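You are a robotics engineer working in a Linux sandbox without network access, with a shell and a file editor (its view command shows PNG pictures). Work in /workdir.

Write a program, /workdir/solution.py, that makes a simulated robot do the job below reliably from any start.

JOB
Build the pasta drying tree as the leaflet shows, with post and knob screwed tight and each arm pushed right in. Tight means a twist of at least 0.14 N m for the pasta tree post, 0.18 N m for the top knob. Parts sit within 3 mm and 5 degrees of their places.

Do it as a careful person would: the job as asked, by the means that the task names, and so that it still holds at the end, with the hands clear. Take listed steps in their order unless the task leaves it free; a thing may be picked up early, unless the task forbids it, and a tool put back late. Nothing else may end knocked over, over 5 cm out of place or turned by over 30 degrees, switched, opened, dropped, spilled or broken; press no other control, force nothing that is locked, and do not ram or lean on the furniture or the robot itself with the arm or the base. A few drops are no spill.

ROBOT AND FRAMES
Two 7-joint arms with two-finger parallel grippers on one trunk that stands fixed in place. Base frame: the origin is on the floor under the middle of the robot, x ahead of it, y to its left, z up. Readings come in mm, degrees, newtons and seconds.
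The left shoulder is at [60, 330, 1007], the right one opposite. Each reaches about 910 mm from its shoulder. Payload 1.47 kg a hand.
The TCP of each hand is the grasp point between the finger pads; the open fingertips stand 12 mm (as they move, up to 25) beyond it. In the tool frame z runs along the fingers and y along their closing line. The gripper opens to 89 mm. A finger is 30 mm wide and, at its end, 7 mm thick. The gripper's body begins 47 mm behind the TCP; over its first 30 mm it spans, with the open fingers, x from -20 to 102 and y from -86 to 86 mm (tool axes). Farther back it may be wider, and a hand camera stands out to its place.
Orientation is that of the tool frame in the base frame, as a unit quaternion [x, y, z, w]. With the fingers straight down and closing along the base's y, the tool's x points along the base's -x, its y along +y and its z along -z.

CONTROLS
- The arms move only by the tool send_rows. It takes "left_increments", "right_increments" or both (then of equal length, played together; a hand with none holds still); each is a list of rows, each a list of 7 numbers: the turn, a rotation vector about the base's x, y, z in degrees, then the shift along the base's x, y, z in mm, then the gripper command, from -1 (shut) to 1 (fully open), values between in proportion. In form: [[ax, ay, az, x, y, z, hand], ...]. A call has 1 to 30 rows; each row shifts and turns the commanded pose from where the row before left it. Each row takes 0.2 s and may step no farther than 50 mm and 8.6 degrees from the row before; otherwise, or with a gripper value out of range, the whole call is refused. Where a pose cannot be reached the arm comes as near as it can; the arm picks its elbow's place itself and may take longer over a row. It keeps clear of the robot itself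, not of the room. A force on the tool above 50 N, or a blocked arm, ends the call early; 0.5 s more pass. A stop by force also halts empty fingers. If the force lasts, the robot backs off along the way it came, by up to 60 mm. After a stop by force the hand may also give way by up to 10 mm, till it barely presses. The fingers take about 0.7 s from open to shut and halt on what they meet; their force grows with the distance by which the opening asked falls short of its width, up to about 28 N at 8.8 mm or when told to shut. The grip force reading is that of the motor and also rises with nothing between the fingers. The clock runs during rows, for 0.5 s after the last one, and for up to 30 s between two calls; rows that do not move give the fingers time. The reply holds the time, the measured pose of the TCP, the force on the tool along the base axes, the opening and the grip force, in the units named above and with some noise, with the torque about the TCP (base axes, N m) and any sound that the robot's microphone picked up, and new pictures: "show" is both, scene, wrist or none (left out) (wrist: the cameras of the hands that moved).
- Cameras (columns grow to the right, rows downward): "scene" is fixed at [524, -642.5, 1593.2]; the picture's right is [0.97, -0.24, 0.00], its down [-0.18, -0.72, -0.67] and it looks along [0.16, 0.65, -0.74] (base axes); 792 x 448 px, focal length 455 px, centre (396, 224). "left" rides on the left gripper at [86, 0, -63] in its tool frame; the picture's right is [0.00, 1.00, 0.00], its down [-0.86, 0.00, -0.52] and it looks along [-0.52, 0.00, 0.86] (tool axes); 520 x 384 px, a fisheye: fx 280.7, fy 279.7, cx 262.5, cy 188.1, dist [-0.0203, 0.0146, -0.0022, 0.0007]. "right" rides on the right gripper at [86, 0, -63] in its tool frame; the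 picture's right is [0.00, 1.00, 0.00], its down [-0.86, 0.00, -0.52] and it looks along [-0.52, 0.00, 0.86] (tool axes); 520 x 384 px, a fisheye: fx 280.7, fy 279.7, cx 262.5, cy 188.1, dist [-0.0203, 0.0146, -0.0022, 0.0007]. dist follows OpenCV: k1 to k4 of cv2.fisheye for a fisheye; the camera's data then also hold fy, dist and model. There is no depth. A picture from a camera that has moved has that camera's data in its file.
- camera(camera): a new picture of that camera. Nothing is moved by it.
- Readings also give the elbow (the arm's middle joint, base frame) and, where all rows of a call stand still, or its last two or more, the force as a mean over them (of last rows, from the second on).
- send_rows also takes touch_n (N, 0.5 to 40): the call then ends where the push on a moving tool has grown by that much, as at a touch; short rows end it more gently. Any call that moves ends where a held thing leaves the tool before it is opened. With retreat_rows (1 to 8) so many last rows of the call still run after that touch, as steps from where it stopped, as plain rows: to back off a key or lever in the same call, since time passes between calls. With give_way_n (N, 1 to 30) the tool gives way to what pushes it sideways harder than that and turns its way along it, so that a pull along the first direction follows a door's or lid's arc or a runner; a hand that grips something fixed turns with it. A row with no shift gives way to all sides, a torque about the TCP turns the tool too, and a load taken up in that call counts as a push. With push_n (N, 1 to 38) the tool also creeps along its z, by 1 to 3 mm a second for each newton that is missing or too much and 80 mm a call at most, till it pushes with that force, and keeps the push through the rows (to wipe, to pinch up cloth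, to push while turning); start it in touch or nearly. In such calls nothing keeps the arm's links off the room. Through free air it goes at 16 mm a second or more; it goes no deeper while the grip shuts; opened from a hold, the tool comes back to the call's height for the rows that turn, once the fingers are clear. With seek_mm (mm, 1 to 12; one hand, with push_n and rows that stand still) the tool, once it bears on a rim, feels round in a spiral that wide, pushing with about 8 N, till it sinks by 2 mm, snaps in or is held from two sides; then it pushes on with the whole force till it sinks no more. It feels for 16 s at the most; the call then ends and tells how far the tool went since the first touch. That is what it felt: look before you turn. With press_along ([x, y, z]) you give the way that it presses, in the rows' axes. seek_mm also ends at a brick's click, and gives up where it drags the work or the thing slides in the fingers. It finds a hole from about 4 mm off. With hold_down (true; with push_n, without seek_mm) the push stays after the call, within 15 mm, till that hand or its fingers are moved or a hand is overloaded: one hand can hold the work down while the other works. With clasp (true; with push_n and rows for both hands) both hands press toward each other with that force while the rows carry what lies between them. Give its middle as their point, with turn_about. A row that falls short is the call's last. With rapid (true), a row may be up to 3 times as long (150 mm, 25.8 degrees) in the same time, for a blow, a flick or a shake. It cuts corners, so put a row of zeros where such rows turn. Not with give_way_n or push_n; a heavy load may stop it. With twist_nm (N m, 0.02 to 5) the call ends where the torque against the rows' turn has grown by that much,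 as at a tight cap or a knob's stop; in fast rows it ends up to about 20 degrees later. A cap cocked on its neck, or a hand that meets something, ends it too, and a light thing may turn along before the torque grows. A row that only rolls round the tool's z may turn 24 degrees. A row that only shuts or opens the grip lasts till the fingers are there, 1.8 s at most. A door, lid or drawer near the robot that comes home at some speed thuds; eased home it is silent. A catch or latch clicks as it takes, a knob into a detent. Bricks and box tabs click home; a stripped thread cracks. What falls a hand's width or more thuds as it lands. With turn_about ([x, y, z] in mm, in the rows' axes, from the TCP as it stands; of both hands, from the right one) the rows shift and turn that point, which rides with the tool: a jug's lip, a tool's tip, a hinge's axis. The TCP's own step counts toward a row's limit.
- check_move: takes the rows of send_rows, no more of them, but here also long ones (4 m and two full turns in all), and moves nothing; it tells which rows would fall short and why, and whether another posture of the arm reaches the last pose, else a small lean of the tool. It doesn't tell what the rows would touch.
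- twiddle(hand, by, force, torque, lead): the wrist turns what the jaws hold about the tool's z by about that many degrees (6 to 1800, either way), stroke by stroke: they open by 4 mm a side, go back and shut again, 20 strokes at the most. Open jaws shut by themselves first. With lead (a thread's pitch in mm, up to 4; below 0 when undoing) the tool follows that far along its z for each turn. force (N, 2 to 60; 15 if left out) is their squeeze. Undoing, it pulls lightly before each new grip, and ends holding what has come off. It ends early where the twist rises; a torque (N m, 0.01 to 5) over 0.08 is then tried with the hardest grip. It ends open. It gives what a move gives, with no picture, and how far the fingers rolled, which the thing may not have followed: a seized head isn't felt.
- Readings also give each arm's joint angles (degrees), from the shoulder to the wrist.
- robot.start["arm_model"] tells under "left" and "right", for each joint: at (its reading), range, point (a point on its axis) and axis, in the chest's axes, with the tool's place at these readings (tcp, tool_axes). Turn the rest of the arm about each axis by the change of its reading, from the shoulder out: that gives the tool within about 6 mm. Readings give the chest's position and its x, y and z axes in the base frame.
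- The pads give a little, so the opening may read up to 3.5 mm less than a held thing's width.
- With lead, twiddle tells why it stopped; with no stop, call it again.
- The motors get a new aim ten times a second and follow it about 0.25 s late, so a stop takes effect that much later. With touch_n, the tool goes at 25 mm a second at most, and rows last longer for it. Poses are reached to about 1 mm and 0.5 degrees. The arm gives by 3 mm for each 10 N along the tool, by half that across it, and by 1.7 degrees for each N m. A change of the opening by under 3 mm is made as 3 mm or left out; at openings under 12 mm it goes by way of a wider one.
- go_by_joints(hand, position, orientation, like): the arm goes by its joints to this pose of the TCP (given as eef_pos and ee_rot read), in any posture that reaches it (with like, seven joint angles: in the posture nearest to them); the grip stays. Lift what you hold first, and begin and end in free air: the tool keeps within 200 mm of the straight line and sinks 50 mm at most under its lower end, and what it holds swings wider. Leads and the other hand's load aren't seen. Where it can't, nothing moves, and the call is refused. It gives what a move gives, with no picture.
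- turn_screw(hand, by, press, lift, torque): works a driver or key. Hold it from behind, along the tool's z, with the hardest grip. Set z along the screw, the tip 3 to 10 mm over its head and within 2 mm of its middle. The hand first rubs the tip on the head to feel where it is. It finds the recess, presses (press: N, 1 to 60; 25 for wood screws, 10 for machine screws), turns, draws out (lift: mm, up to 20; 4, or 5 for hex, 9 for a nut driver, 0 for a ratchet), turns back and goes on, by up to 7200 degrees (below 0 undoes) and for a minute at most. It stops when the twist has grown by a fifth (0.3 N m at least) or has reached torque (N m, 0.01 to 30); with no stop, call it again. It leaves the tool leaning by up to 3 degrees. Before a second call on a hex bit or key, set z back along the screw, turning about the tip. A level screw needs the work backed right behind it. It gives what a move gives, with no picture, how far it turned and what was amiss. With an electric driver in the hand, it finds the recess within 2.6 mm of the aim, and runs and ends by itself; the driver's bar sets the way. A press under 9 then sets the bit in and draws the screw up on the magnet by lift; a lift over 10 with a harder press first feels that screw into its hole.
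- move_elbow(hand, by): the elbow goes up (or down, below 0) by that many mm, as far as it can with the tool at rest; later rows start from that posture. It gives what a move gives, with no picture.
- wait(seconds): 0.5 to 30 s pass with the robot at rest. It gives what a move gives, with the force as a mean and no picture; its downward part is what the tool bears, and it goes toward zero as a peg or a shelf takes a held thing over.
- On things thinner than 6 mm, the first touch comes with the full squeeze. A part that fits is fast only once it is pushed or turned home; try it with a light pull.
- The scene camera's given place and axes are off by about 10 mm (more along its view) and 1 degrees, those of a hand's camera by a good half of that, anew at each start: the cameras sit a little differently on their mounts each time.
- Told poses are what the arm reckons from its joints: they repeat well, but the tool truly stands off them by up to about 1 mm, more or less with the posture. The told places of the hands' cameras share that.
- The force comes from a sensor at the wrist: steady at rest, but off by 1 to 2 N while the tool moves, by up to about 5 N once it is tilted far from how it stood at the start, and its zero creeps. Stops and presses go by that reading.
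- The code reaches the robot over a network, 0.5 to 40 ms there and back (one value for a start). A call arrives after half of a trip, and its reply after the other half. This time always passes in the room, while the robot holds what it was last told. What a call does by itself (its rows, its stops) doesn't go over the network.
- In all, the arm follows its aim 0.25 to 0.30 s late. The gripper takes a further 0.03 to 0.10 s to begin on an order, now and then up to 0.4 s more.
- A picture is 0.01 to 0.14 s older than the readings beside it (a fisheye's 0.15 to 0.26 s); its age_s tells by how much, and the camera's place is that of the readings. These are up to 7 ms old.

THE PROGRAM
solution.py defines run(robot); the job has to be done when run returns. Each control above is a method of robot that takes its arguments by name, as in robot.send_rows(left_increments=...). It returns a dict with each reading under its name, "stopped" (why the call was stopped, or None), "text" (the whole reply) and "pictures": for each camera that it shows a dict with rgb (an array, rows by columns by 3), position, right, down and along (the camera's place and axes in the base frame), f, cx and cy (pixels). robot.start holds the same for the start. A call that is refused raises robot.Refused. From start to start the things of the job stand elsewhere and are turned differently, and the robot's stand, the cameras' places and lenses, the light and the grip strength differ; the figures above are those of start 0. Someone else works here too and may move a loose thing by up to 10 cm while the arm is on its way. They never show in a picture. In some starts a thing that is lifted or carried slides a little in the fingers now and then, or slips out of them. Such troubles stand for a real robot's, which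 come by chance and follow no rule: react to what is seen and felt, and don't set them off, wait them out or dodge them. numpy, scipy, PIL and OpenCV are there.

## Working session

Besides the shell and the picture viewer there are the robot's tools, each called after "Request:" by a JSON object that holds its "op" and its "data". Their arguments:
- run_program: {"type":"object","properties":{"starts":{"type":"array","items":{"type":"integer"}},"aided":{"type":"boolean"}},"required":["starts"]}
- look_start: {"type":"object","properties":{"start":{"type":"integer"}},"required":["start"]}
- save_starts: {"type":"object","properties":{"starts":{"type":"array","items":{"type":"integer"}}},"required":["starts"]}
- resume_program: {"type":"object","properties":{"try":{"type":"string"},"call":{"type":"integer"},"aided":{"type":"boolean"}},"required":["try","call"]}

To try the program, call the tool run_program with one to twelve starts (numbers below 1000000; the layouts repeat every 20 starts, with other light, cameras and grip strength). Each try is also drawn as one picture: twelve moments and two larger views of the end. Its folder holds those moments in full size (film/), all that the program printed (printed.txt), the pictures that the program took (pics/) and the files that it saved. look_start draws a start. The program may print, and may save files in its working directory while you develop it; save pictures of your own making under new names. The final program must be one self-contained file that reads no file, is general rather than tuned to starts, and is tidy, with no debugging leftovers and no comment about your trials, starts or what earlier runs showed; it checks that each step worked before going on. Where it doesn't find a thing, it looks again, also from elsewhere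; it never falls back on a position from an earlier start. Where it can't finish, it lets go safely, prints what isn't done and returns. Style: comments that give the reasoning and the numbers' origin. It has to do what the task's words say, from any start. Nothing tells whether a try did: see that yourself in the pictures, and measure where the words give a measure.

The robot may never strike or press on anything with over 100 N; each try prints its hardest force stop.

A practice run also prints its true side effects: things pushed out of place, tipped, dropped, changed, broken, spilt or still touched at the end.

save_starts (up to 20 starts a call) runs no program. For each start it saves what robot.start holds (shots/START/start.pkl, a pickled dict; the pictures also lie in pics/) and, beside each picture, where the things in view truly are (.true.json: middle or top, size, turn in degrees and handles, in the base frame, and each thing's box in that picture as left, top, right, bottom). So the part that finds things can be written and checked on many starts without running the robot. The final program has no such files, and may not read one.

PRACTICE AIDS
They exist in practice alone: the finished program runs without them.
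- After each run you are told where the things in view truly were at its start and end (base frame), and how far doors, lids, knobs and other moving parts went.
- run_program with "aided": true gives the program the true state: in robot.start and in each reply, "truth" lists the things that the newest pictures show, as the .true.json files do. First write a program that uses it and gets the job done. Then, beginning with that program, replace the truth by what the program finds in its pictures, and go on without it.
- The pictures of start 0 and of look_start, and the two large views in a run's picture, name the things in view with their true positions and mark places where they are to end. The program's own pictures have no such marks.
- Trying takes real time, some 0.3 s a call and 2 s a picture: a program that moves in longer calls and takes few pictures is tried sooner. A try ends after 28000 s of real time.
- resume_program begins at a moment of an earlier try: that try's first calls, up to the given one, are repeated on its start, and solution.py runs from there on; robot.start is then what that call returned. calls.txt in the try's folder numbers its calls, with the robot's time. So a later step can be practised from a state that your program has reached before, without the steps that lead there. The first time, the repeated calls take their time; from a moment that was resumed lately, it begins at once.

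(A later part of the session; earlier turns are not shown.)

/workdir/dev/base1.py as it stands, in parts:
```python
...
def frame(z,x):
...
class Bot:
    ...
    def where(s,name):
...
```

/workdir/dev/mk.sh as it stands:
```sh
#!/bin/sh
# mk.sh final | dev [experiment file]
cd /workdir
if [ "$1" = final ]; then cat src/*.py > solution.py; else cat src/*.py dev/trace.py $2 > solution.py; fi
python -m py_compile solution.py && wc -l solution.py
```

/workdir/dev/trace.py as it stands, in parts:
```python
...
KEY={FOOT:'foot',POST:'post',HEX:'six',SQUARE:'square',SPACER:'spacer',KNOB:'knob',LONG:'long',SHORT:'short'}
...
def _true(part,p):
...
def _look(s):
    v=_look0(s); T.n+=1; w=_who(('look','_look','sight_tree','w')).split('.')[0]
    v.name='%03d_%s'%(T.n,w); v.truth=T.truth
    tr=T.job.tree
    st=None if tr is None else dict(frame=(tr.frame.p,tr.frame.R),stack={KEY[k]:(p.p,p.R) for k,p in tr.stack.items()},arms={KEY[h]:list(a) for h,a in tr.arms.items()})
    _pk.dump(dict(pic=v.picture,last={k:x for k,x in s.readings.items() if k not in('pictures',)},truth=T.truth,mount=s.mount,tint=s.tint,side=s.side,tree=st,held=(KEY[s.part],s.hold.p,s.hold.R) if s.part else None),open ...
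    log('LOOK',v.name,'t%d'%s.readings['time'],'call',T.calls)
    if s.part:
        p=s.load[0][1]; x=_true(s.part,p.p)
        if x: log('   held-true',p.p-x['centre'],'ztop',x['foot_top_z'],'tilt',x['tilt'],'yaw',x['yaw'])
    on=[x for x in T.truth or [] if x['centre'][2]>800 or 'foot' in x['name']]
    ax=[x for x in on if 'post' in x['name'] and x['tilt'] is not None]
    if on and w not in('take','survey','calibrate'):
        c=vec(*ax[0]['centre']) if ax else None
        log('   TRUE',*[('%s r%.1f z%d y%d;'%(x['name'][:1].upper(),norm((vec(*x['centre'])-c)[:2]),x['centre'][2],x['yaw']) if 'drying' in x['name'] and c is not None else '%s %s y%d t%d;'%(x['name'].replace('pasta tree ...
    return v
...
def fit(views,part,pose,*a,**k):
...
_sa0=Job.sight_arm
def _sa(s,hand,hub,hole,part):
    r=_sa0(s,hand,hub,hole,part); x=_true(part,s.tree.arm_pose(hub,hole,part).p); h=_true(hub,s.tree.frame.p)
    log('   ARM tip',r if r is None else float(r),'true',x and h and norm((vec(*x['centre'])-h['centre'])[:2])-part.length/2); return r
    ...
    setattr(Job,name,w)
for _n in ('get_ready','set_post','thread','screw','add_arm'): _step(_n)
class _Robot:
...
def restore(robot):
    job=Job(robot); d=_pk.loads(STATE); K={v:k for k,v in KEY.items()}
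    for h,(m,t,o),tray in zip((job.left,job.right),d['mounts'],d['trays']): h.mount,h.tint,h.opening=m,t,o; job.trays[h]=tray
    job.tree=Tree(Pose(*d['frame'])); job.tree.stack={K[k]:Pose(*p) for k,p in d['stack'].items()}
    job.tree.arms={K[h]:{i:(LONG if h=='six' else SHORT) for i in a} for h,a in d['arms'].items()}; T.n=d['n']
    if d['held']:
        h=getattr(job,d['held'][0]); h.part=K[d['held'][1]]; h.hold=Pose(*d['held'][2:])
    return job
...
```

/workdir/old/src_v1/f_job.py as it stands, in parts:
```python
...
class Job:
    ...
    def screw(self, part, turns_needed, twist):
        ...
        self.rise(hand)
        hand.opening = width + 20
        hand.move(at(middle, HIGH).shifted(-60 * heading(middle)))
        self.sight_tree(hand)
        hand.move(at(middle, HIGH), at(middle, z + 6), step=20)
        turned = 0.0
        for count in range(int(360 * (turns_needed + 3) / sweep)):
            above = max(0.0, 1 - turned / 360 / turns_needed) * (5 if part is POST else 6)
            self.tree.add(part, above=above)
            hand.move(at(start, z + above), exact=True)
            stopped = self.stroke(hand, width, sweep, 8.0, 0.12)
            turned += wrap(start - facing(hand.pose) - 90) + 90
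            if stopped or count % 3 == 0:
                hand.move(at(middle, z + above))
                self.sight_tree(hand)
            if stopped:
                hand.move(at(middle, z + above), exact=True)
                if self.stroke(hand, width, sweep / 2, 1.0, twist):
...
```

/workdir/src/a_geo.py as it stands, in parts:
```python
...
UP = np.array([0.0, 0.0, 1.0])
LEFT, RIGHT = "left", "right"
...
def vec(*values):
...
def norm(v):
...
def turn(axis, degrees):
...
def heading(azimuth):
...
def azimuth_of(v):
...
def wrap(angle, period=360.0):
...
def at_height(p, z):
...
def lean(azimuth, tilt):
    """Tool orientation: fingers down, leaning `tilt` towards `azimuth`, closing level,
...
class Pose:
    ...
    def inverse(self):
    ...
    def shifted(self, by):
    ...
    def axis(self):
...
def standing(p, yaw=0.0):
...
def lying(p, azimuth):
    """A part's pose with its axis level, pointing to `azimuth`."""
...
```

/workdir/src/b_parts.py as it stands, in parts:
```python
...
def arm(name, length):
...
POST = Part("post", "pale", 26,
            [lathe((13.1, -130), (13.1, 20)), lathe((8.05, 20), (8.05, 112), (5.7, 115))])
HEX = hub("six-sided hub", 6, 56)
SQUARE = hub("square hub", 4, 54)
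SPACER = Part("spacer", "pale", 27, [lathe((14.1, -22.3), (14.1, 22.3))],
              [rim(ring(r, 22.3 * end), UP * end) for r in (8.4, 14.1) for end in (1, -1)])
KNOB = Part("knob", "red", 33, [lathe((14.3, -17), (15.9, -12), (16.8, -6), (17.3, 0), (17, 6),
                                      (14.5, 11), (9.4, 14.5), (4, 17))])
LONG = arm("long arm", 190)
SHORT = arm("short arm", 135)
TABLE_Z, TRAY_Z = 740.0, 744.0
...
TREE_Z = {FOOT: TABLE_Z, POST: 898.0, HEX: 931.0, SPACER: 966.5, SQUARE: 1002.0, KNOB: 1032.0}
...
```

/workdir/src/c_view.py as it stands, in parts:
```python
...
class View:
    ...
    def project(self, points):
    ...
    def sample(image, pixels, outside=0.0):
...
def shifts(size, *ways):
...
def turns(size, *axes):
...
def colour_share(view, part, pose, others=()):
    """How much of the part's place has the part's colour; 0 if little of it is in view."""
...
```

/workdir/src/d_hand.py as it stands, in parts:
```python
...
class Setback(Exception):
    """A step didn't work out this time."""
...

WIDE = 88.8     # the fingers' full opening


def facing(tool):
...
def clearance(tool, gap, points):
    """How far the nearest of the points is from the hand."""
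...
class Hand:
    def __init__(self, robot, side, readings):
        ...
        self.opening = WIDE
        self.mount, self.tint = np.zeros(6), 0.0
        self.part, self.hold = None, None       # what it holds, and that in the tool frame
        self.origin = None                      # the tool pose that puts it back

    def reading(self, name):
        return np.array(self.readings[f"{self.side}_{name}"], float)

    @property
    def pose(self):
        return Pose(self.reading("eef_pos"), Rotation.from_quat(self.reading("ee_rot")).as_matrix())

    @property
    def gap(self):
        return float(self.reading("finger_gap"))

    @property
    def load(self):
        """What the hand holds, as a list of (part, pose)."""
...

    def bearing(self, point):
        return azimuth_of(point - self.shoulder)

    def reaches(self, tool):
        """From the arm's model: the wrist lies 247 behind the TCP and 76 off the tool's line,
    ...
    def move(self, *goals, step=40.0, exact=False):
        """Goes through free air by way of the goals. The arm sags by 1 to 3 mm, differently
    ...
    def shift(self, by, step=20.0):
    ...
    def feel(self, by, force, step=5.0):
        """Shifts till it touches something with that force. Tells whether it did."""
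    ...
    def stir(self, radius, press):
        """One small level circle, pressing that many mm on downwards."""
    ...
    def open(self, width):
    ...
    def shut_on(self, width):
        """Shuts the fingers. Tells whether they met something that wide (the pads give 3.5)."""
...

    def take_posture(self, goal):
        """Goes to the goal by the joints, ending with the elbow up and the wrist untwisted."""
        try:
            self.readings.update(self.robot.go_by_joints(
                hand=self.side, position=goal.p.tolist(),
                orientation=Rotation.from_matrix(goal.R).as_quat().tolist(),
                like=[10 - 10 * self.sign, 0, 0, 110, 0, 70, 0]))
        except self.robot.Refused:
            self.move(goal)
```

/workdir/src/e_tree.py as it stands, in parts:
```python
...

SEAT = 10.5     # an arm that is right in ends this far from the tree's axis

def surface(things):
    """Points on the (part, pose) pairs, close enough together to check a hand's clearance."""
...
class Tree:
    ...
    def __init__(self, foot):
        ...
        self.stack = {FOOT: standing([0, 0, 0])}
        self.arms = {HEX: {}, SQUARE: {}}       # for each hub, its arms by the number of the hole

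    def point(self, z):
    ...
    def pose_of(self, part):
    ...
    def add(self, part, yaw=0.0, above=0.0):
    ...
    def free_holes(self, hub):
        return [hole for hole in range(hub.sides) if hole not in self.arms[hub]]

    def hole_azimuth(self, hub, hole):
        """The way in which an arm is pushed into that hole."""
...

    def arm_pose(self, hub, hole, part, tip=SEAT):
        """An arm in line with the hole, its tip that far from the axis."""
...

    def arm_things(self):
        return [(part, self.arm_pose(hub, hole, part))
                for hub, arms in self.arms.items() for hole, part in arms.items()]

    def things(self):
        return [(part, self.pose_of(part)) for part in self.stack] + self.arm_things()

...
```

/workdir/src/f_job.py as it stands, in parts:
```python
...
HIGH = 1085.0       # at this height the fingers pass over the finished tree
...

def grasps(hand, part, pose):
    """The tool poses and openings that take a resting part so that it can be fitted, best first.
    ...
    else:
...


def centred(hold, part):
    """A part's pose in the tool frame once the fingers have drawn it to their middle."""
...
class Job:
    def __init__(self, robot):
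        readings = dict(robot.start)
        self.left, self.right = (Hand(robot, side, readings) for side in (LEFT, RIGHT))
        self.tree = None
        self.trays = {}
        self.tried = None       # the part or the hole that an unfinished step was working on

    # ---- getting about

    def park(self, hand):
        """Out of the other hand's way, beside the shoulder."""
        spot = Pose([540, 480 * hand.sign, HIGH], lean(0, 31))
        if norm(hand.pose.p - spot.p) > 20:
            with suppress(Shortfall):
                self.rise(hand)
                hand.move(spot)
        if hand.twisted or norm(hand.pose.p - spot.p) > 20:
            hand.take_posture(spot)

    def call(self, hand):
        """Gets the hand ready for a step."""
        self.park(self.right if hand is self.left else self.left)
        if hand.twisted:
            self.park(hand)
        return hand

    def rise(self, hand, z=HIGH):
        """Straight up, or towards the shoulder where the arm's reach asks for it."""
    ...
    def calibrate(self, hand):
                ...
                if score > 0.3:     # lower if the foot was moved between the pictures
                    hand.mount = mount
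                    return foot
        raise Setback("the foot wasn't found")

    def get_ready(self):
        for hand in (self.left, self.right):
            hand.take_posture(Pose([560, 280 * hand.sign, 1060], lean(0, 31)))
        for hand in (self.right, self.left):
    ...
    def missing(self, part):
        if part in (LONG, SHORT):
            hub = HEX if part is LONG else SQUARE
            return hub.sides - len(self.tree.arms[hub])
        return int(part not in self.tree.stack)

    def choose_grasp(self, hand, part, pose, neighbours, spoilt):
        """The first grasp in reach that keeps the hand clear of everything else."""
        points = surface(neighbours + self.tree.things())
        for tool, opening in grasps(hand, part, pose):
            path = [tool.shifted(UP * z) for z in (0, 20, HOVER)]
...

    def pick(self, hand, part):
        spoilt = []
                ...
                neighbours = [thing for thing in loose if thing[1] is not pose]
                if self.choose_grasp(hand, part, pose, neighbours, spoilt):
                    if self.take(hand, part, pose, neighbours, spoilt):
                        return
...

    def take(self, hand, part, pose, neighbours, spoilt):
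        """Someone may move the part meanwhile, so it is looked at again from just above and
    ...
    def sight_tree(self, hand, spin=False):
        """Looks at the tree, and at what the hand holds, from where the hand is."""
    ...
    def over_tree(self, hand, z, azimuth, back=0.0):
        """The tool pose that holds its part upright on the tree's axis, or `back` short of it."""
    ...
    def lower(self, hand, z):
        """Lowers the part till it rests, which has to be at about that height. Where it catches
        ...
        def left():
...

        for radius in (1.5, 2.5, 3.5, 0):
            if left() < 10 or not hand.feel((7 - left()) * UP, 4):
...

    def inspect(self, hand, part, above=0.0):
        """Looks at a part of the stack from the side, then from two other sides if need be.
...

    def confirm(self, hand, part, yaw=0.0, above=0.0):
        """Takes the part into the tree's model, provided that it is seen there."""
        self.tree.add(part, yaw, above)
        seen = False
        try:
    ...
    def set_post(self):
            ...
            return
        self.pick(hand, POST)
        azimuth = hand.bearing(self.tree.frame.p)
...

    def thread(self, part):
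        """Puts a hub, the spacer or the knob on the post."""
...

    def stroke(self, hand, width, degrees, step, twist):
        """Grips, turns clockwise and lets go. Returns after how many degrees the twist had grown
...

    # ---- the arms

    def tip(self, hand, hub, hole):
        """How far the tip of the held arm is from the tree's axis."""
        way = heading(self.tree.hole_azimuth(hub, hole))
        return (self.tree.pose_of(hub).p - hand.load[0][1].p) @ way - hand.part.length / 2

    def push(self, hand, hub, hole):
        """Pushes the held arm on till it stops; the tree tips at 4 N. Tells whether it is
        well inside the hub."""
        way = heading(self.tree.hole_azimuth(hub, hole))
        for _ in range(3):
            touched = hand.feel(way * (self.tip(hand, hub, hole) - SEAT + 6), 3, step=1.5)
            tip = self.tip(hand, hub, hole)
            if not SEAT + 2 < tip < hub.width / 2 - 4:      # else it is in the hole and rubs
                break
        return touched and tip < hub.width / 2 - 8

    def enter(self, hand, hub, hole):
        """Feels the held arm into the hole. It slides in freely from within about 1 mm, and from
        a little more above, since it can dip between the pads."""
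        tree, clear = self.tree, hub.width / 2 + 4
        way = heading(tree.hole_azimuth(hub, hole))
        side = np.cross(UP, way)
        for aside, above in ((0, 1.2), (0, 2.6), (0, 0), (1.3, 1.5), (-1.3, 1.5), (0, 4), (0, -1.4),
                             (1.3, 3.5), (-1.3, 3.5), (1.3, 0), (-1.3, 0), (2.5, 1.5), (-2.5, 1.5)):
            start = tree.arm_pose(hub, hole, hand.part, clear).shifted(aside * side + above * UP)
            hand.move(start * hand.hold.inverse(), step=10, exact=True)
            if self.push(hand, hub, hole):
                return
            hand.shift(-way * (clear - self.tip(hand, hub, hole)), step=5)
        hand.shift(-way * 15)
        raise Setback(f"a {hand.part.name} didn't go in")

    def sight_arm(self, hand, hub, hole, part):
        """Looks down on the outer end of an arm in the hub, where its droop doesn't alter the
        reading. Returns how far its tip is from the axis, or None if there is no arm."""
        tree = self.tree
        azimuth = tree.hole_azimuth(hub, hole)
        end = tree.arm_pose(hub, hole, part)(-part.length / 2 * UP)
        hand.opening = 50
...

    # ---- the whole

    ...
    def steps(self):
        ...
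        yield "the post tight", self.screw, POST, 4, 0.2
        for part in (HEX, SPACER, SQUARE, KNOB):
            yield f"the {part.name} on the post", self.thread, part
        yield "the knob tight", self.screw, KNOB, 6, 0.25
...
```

```bash
cd /workdir && rm -rf old/src_v2 && cp -r src old/src_v2 && python - <<'EOF'
import re
def sub(path,a,b):
    s=open(path).read(); assert s.count(a)==1,(path,a,s.count(a)); open(path,'w').write(s.replace(a,b))
def between(path,a,b,new):
    s=open(path).read(); i=s.index(a); j=s.index(b,i); open(path,'w').write(s[:i]+new+s[j:])
H,T,J,V='src/d_hand.py','src/e_tree.py','src/f_job.py','src/c_view.py'

between(H,'    @property\n    def twisted','    def bearing','')
sub(H,'''WIDE = 88.8     # the fingers' full opening
''','''WIDE = 88.8     # the fingers' full opening
POSTURE = vec(-100, 35, 95, 125, -35, 50, 0)
''')
between(H,'    def take_posture','\n\n\n' if False else '        except self.robot.Refused','''    def take_posture(self, goal):
        """Goes to the goal by the joints, which otherwise drift towards their stops. The elbow
        ends leaning outwards: under an upright upper arm the joints whirl."""
        joints = self.reading("joint angles")
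        if norm(self.pose.p - goal.p) < 20 and np.abs(joints - POSTURE).max() < 25:
            return
        try:
            self.readings.update(self.robot.go_by_joints(
                hand=self.side, position=goal.p.tolist(), like=POSTURE.tolist(),
                orientation=Rotation.from_matrix(goal.R).as_quat().tolist()))
''')

between(T,'    def arm_pose','    def arm_things','''    def arm_pose(self, hub, hole, tip=SEAT, roll=0.0):
        """An arm in line with the hole, its tip that far from the axis, rolled about itself."""
        azimuth = self.hole_azimuth(hub, hole)
        centre = self.pose_of(hub).p - heading(azimuth) * (tip + ARM_OF[hub].length / 2)
        return lying(centre, azimuth) * standing([0, 0, 0], roll)

''')
between(T,'    def arm_things','    def things','''    def arm_things(self):
        return [(ARM_OF[hub], self.arm_pose(hub, hole)) for hub, hole in self.arms]

''')
sub(T,'''self.arms = {HEX: {}, SQUARE: {}}       # for each hub, its arms by the number of the hole''','''self.arms = set()       # the filled holes, as (hub, number)''')
sub(T,'if hole not in self.arms[hub]]','if (hub, hole) not in self.arms]')
sub(T,'''SEAT = 10.5 ''','''ARM_OF = {HEX: LONG, SQUARE: SHORT}
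SEAT = 10.5 ''')

open(V,'a').write('''

def free_spot(views, wish, radius, cell=4.0):
    """The place nearest to `wish` with bare table for that radius round it, or None.
    The floor may be wooden too, so the table counts only as far as the trays stand on it."""
    xs, ys = np.arange(400, 900, cell), np.arange(-300, 300, cell)
    plan = np.stack([*np.meshgrid(xs, ys), np.full((len(ys), len(xs)), TABLE_Z)], -1)
    shown = [np.where(view.sample(view.blind, view.project(plan), 1.0) < 0.1,
                      view.sample(view.warm, view.project(plan)), 2) for view in views]
    warm = cv2.medianBlur(np.uint8(100 * np.min(shown, axis=0)), 7)
    free = (warm > 50) & (warm <= 100) & (xs >= xs[np.argmax((warm <= 50).mean(0) > 0.1)])
    spots = plan[cv2.distanceTransform(np.pad(np.uint8(free), 1), cv2.DIST_L2, 5)[1:-1, 1:-1]
                 > radius / cell]
    return min(spots, key=lambda p: norm(p - wish), default=None)
''')

between(J,'def grasps','def centred','''def grasps(hand, part, pose, tilt):
    """The tool poses and openings that take a resting part so that it can be fitted, best first.
    The TCP lies over the part's middle so that the fingertips keep 2 mm off the tray."""
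    ahead = hand.bearing(pose.p)
    if part is POST:        # fingers down, so that the post stands upright in a level hand
        azimuth = azimuth_of(pose.axis)
        return [(Pose(pose(vec(0, 0, -30)) + 8 * UP, lean(azimuth, 0)), 48)]
    if part in (LONG, SHORT):
        azimuth = ahead + wrap(azimuth_of(pose.axis) - ahead, 180)
        return [(Pose(pose.p + 13.5 * UP, lean(azimuth, tilt)), 24)]
    if part.sides:          # across a pair of faces
        period = 360 / part.sides
        first = ahead + wrap(pose.yaw + 90 - ahead, period)
        azimuths = first + period * vec(0, 1, -1, 2, -2)
    else:
        azimuths = ahead + vec(0, 20, -20, 40, -40, 60, -60, 80, -80)
    rise = {SPACER: 12, KNOB: 15}.get(part, 16)
    return [(Pose(pose.p + rise * UP, lean(azimuth, tilt)), part.width + spare)
            for spare in (24, 12) for azimuth in sorted(azimuths, key=lambda a: abs(a - ahead))]


def arm_hold(backwards):
    """An arm's pose in the tool frame, with its tip ahead of the fingers or behind them."""
    tool = Pose(13.5 * UP, lean(180, 25) if backwards else lean(0, 45))
    return tool.inverse() * lying([0, 0, 0], 0)


''')
between(J,'    def __init__(self, robot):','    def rise','''    def __init__(self, robot):
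        readings = dict(robot.start)
        self.left, self.right = (Hand(robot, side, readings) for side in (LEFT, RIGHT))
        self.tree = None
        self.trays = {}
        self.overviews = []
        self.tried = None       # the part or the hole that an unfinished step was working on

    # ---- getting about

    def park(self, hand):
        """Out of the other hand's way, beside the shoulder."""
        spot = Pose([540, 480 * hand.sign, HIGH], lean(0, 31))
        if norm(hand.pose.p - spot.p) > 20:
            with suppress(Shortfall):
                self.rise(hand)
                hand.move(spot)
        hand.take_posture(spot)

    def call(self, hand):
        """Gets the hand ready for a step."""
        self.park(self.right if hand is self.left else self.left)
        self.park(hand)
        return hand

''')
sub(J,'''                    hand.mount = mount
''','''                    hand.mount = mount
                    self.overviews.append(views[0])
''')
sub(J,'hand.take_posture(Pose([560, 280 * hand.sign, 1060], lean(0, 31)))','hand.take_posture(Pose([540, 480 * hand.sign, HIGH], lean(0, 31)))')
sub(J,'''            hub = HEX if part is LONG else SQUARE
            return hub.sides - len(self.tree.arms[hub])
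''','''            hub = HEX if part is LONG else SQUARE
            return hub.sides - sum(filled is hub for filled, _ in self.tree.arms)
''')
s=open(J).read()
s=s.replace('def choose_grasp(self, hand, part, pose, neighbours, spoilt)','def choose_grasp(self, hand, part, pose, tilt, neighbours, spoilt)').replace('self.choose_grasp(hand, part, pose, neighbours','self.choose_grasp(hand, part, pose, tilt, neighbours').replace('in grasps(hand, part, pose)','in grasps(hand, part, pose, tilt)').replace('def pick(self, hand, part)','def pick(self, hand, part, tilt)').replace('self.take(hand, part, pose, neighbours','self.take(hand, part, pose, tilt, neighbours').replace('def take(self, hand, part, pose, neighbours','def take(self, hand, part, pose, tilt, neighbours').replace('self.pick(hand, POST)','self.pick(hand, POST, 0)')
open(J,'w').write(s)

between(J,'        for radius in (1.5, 2.5, 3.5, 0):','    def inspect','''        catches, level = 0, np.inf
        for _ in range(15):
            if left() < 10 or not hand.feel((7 - left()) * UP, 4):
                hand.feel(-(left() + 4) * UP, 3, step=1.5)
            catches, level = catches + 1 if level - left() < 2 else 1, left()
            if level < 2.5 or catches > 3:
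                break
            hand.stir(catches + 0.5, 2)
        if abs(left()) > 2.5:
            raise Setback(f"the {hand.part.name} didn't go on")

''')
between(J,'    def thread','    def stroke','''    def bring_near(self):
        """Stands the foot and the post where each hand reaches all round them."""
        tree = self.tree
        spot = free_spot(self.overviews, vec(640, 40, TABLE_Z), 115)
        if spot is None or norm(spot - tree.frame.p) < 15:
            return
        hand = self.call(min(self.left, self.right, key=lambda h: norm(h.shoulder - tree.frame.p)))
        azimuth = hand.bearing(tree.frame.p)

        def at(z):
            return Pose(tree.point(z), lean(azimuth, 35))

        hand.opening = 45
        hand.move(at(HIGH).shifted(-60 * heading(azimuth)), at(1040).shifted(-60 * heading(azimuth)))
        self.sight_tree(hand)
        hand.move(at(1040), at(1000), step=20, exact=True)
        if not hand.shut_on(16):        # the post's thin part
            raise Setback("the fingers missed the post")
        hand.shift(12 * UP, step=4)
        hand.shift(spot - tree.frame.p, step=8)
        tree.frame = Pose(spot, tree.frame.R)
        hand.move(at(999), step=2, exact=True)
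        hand.open(45)
        if not self.inspect(hand, POST):
            raise Setback("the post isn't seen at its new place")

    def thread(self, part):
        """Puts a hub, the spacer or the knob on the post. Each hub gets a hole that points
        straight away from the robot: then none lies right behind the post for either shoulder."""
        hand, tree = self.call(self.right), self.tree
        above = 6 if part is KNOB else 0
        if self.tried is part and self.confirm(hand, part, above):
            return
        # The six-sided hub goes far down the post, which must pass the palm.
        self.pick(hand, part, 56 if part is HEX else 40)
        z = TREE_Z[POST] + 130 - part.low + 10      # the post's stud ends 130 over its middle
        azimuth = hand.bearing(tree.frame.p)
        if part.sides:
            yaw = (self.over_tree(hand, z, azimuth) * hand.hold).yaw
            wanted = wrap(tree.pose_of(HEX).yaw, 30) if part is SQUARE else 0
            azimuth += wrap(wanted - yaw, 360 / part.sides)
        stand_off = self.over_tree(hand, z, azimuth, back=70)
        self.rise(hand, stand_off.p[2] + 10)
        hand.move(stand_off, step=30)
        self.sight_tree(hand)
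        self.tried = part
        hand.move(self.over_tree(hand, z, azimuth), step=20, exact=True)
        self.lower(hand, TREE_Z[part] + above)
        hand.open(part.width + 20)
        if not self.confirm(hand, part, above):
            raise Setback(f"the {part.name} isn't seen on the post")

''')
sub(J,'''    def confirm(self, hand, part, yaw=0.0, above=0.0):''','''    def confirm(self, hand, part, above=0.0):''')
sub(J,'''        self.tree.add(part, yaw, above)
        seen''','''        self.tree.add(part, above=above)
        seen''')

between(J,'    # ---- the arms','    # ---- the whole','''    # ---- the arms
    # They are a sliding fit and creep out at each jolt, so the tree stays put from here on.

    def aside(self, hand, hub, hole):
        """Where the hole lies as seen from the shoulder: 0 is right behind the post."""
        return wrap(self.tree.hole_azimuth(hub, hole) + 180 - hand.bearing(self.tree.frame.p))

    def plan_arm(self, hand, hub, hole):
        """A near hole is reached from above with the arm's tip ahead. For the others the tip
        is the end behind the fingers, and the hand rolls about the arm to pass beside the tree.
        Returns whether the arm is held so, and the roll."""
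        aside = self.aside(hand, hub, hole)
        backwards = abs(aside) < 135
        points = surface([thing for thing in self.tree.things()
                          if norm(thing[1].p - self.tree.arm_pose(hub, hole).p) > 1])
        for roll in np.sign(aside) * vec(60, 70, 50, 80, 40) if backwards else [0]:
            seated, clear = (self.tree.arm_pose(hub, hole, tip, roll) * arm_hold(backwards).inverse()
                             for tip in (SEAT, 45))
            if hand.reaches(clear) and clearance(seated, 30, points) > 8:
                return backwards, roll
        raise Setback(f"a hole of the {hub.name} can't be reached")

    def beside(self, hub, hole, plan, tip, away):
        """The tool pose for an arm with its tip there, drawn that far away from the arm's line."""
        backwards, roll = plan
        pose = self.tree.arm_pose(hub, hole, tip, roll)
        return pose.shifted(-away * pose.R[:, 0]) * arm_hold(backwards).inverse()

    def come_down(self, hand, goal):
        """Goes over the tree's top to a place beside it."""
        self.rise(hand)
        hand.move(Pose(at_height(goal.p, max(goal.p[2], HIGH + 40)), goal.R), goal, step=30)

    def tip(self, hand, hub, hole):
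        """How far the tip of the held arm is from the tree's axis."""
        way = heading(self.tree.hole_azimuth(hub, hole))
        return (self.tree.pose_of(hub).p - hand.load[0][1].p) @ way - hand.part.length / 2

    def push(self, hand, hub, hole):
        """Pushes the held arm on till it stops; the tree tips at 4 N. Tells whether it is
        well inside the hub."""
        way = heading(self.tree.hole_azimuth(hub, hole))
        for _ in range(3):
            touched = hand.feel(way * (self.tip(hand, hub, hole) - SEAT + 6), 3, step=1.5)
            tip = self.tip(hand, hub, hole)
            if not SEAT + 2 < tip < hub.width / 2 - 4:      # else it is in the hole and rubs
                break
        return touched and tip < hub.width / 2 - 8

    def enter(self, hand, hub, hole, roll):
        """Feels the held arm into the hole. It slides in freely from within about 1 mm, and from
        a little more above, since it can dip between the pads."""
        tree, clear = self.tree, hub.width / 2 + 4
        way = heading(tree.hole_azimuth(hub, hole))
        side = np.cross(UP, way)
        for aside, above in ((0, 1.2), (0, 2.6), (0, 0), (1.3, 1.5), (-1.3, 1.5), (0, 4), (0, -1.4),
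                             (1.3, 3.5), (-1.3, 3.5), (1.3, 0), (-1.3, 0), (2.5, 1.5), (-2.5, 1.5)):
            start = tree.arm_pose(hub, hole, clear, roll).shifted(aside * side + above * UP)
            hand.move(start * hand.hold.inverse(), step=10, exact=True)
            if self.push(hand, hub, hole):
                return
            hand.shift(-way * (clear - self.tip(hand, hub, hole)), step=5)
        hand.shift(-way * 15)
        raise Setback(f"a {hand.part.name} didn't go in")

    def sight_arm(self, hand, hub, hole):
        """Returns how far the arm's tip is from the axis, or None if there is no arm."""
        tree, part = self.tree, ARM_OF[hub]
        view = self.sight_tree(hand, spin=True)
        expected = tree.arm_pose(hub, hole).shifted(-3 * UP)
        others = [(other, pose) for other, pose in tree.things() if norm(pose.p - expected.p) > 5]
        freedom = shifts(5, expected.axis) + shifts(1, expected.R[:, 1], UP) + turns(1, UP, expected.R[:, 1])
        pose, score = max((fit([view], part, expected.shifted(-out * expected.axis), freedom, 7, others)
                           for out in (0, 7, 14)), key=lambda f: f[1])
        if score < 0.55 or colour_share(view, part, pose, others) < 0.5:
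            return None
        return (tree.pose_of(hub).p - pose.p) @ expected.axis - part.length / 2

    def regrip(self, hand, hub, hole, plan, tip):
        """Takes hold of an arm that is in the hub, and pushes it on."""
        part = ARM_OF[hub]
        away, tool = (self.beside(hub, hole, plan, tip, away).shifted(-2 * UP) for away in (40, 0))
        hand.opening = 30
        hand.move(away, exact=True)
        if hand.feel(tool.p - away.p, 3) or not hand.shut_on(part.width):
            raise Setback(f"the fingers missed the {part.name}")
        hand.part, hand.hold, hand.origin = part, arm_hold(plan[0]), None
        self.push(hand, hub, hole)

    def add_arm(self, hand, hub):
        """The farthest free hole comes first, so that no arm is in the hand's way."""
        tree, part = self.tree, ARM_OF[hub]
        self.call(hand)
        hole, tip = self.tried, None
        if hole is None:
            hole = min(tree.free_holes(hub), key=lambda h: abs(self.aside(hand, hub, h)))
        backwards, roll = plan = self.plan_arm(hand, hub, hole)

        def lookout(holding):
            """From here the camera sees the hub past the fingers, and the arm's outer end."""
            tip = 70 if not backwards else -part.length / 2 - 25 if holding else 40 - part.length / 2
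            return self.beside(hub, hole, plan, tip, 130)

        if self.tried is not None:
            hand.opening = 60
            self.come_down(hand, lookout(False))
            tip = self.sight_arm(hand, hub, hole)
        if tip is None:
            tree.arms.discard((hub, hole))
            self.pick(hand, part, 25 if backwards else 45)
            if backwards:
                hand.hold = hand.hold * Pose([0, 0, 0], turn([1, 0, 0], 180))
            self.come_down(hand, lookout(True))
            self.sight_tree(hand, spin=True)
            self.tried = hole
            hand.move(self.beside(hub, hole, plan, 50, 35), self.beside(hub, hole, plan, 42, 0), step=25)
            self.enter(hand, hub, hole, roll)
            hand.origin = None
        else:
            self.regrip(hand, hub, hole, plan, tip)
        tree.arms.add((hub, hole))
        hand.open(30)
        hand.move(self.beside(hub, hole, plan, SEAT + 1, 40), step=15)
        hand.opening = 60
        hand.move(lookout(False), step=30)
        limit = SEAT + (2.5 if tip is None else 4)
        tip = self.sight_arm(hand, hub, hole)
        if tip is None or tip > limit:
            raise Setback(f"a {part.name} isn't seen to be right in")

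''')
between(J,'        for part in (HEX, SPACER, SQUARE, KNOB):\n            yield','\n\ndef run','''        yield "the tree in reach", self.bring_near
        for part in (HEX, SPACER, SQUARE, KNOB):
            yield f"the {part.name} on the post", self.thread, part
        yield "the knob tight", self.screw, KNOB, 6, 0.25
        for hand, hub in ((self.left, HEX), (self.right, SQUARE)):
            for number in range(hub.sides):
                yield f"{ARM_OF[hub].name} {number + 1}", self.add_arm, hand, hub
''')
# trace
R='dev/trace.py'
s=open(R).read()
s=s.replace("arms={KEY[h]:list(a) for h,a in tr.arms.items()}","arms={KEY[h]:[i for g,i in tr.arms if g is h] for h in (HEX,SQUARE)}")
s=s.replace("job.tree.arms={K[h]:{i:(LONG if h=='six' else SHORT) for i in a} for h,a in d['arms'].items()}","job.tree.arms={(K[h],i) for h,a in d['arms'].items() for i in a}")
s=s.replace("def _sa(s,hand,hub,hole,part):\n    r=_sa0(s,hand,hub,hole,part); x=_true(part,s.tree.arm_pose(hub,hole,part).p)","def _sa(s,hand,hub,hole):\n    part=ARM_OF[hub]; r=_sa0(s,hand,hub,hole); x=_true(part,s.tree.arm_pose(hub,hole).p)")
s=s.replace("'screw','add_arm')","'screw','bring_near','add_arm')")
open(R,'w').write(s)
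EOF
sh dev/mk.sh final; cat dev/vlib.py
```

```text
1375 solution.py
import pickle,glob,sys,time
for _f in ('a_geo','b_parts','c_view'): exec(open('/workdir/src/%s.py'%_f).read())
np.set_printoptions(precision=2,suppress=True,linewidth=200)
TINT={}
def load(f,mount=np.zeros(6),tint=None):
    d=pickle.load(open(f,'rb')); l=d['last']
    h=min(('left','right'),key=lambda h:norm(np.array(l[h+'_eef_pos'])-d['pic']['position']))
    if isinstance(mount,dict): mount=mount[h]
    if tint is None:
        k=f.rsplit('/',1)[0]+'/c%s0.pkl'%h[0]
        if k not in TINT: TINT[k]=table_tint(load(k,mount,0))
        tint=TINT[k]
    v=View(d['pic'],Pose(l[h+'_eef_pos'],Rotation.from_quat(l[h+'_ee_rot']).as_matrix()),l[h+'_finger_gap'],mount,tint); v.truth=d['truth']; v.hand=h; v.name=f; return v
def true(v,n): return [x for x in v.truth if n in x['name']]
RUNS=sorted(glob.glob('runs/01[67]_start*'),key=lambda s:int(s.split('start')[1]))
MOUNTS=pickle.load(open('dev/mounts.pkl','rb'))
KEY={FOOT:'foot',POST:'post',HEX:'six',SQUARE:'square',SPACER:'spacer',KNOB:'knob',LONG:'long',SHORT:'short'}
def draw(v,things,sc=2,others=(),text=''):
    hidden=v.blind
    im=cv2.resize(v.rgb[...,::-1],None,fx=sc,fy=sc,interpolation=cv2.INTER_CUBIC)
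    cs,_=cv2.findContours(cv2.resize(np.uint8(hidden),None,fx=sc,fy=sc),cv2.RETR_LIST,cv2.CHAIN_APPROX_NONE); cv2.drawContours(im,cs,-1,(255,0,255),1)
    for part,pose in things:
        P,W=v.contour(part,pose,[o for o in others if o[1] is not pose])
        if len(P)==0: continue
        px,n,s=v.edges(P,W,2); q=v.project(P); ok=(np.linalg.norm(px-q,axis=1)<0.9)&(s>WEAK_EDGE)
        for p,o in zip(q,ok): cv2.circle(im,tuple(np.int32(np.round((p+.5)*sc-.5))),1 if sc>2 else 0,(0,255,0) if o else (0,0,255),-1)
    cv2.putText(im,v.name[5:-4]+' '+text,(4,16),0,0.55,(0,255,255),1)
    return im
def sheet(ims,cols,out='v/a.png'):
    h,w=ims[0].shape[:2]; M=np.zeros((h*-(-len(ims)//cols),w*cols,3),np.uint8)
    for k,i in enumerate(ims): M[k//cols*h:k//cols*h+h,k%cols*w:k%cols*w+w]=i
    cv2.imwrite(out,M)
for _f in ('d_hand','e_tree'): exec(open('/workdir/src/%s.py'%_f).read())
PART={v:k for k,v in KEY.items()}
def load2(f):
    f=glob.glob(f+'*.pkl')[0] if not f.endswith('.pkl') else f
    d=pickle.load(open(f,'rb')); l=d['last']; h=d['side']
    v=View(d['pic'],Pose(l[h+'_eef_pos'],Rotation.from_quat(l[h+'_ee_rot']).as_matrix()),l[h+'_finger_gap'],d['mount'],d['tint']); v.truth=d['truth']; v.name=f; v.side=h; v.last=l
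    v.tree=None
    if d['tree']:
        t=d['tree']; v.tree=Tree(Pose(*t['frame'])); v.tree.stack={PART[k]:Pose(*p) for k,p in t['stack'].items()}
        v.tree.arms={PART[h]:{i:(LONG if h=='six' else SHORT) for i in a} for h,a in t['arms'].items()}
    v.load=[(PART[d['held'][0]],v.tool*Pose(*d['held'][1:]))] if d['held'] else []
    return v
```

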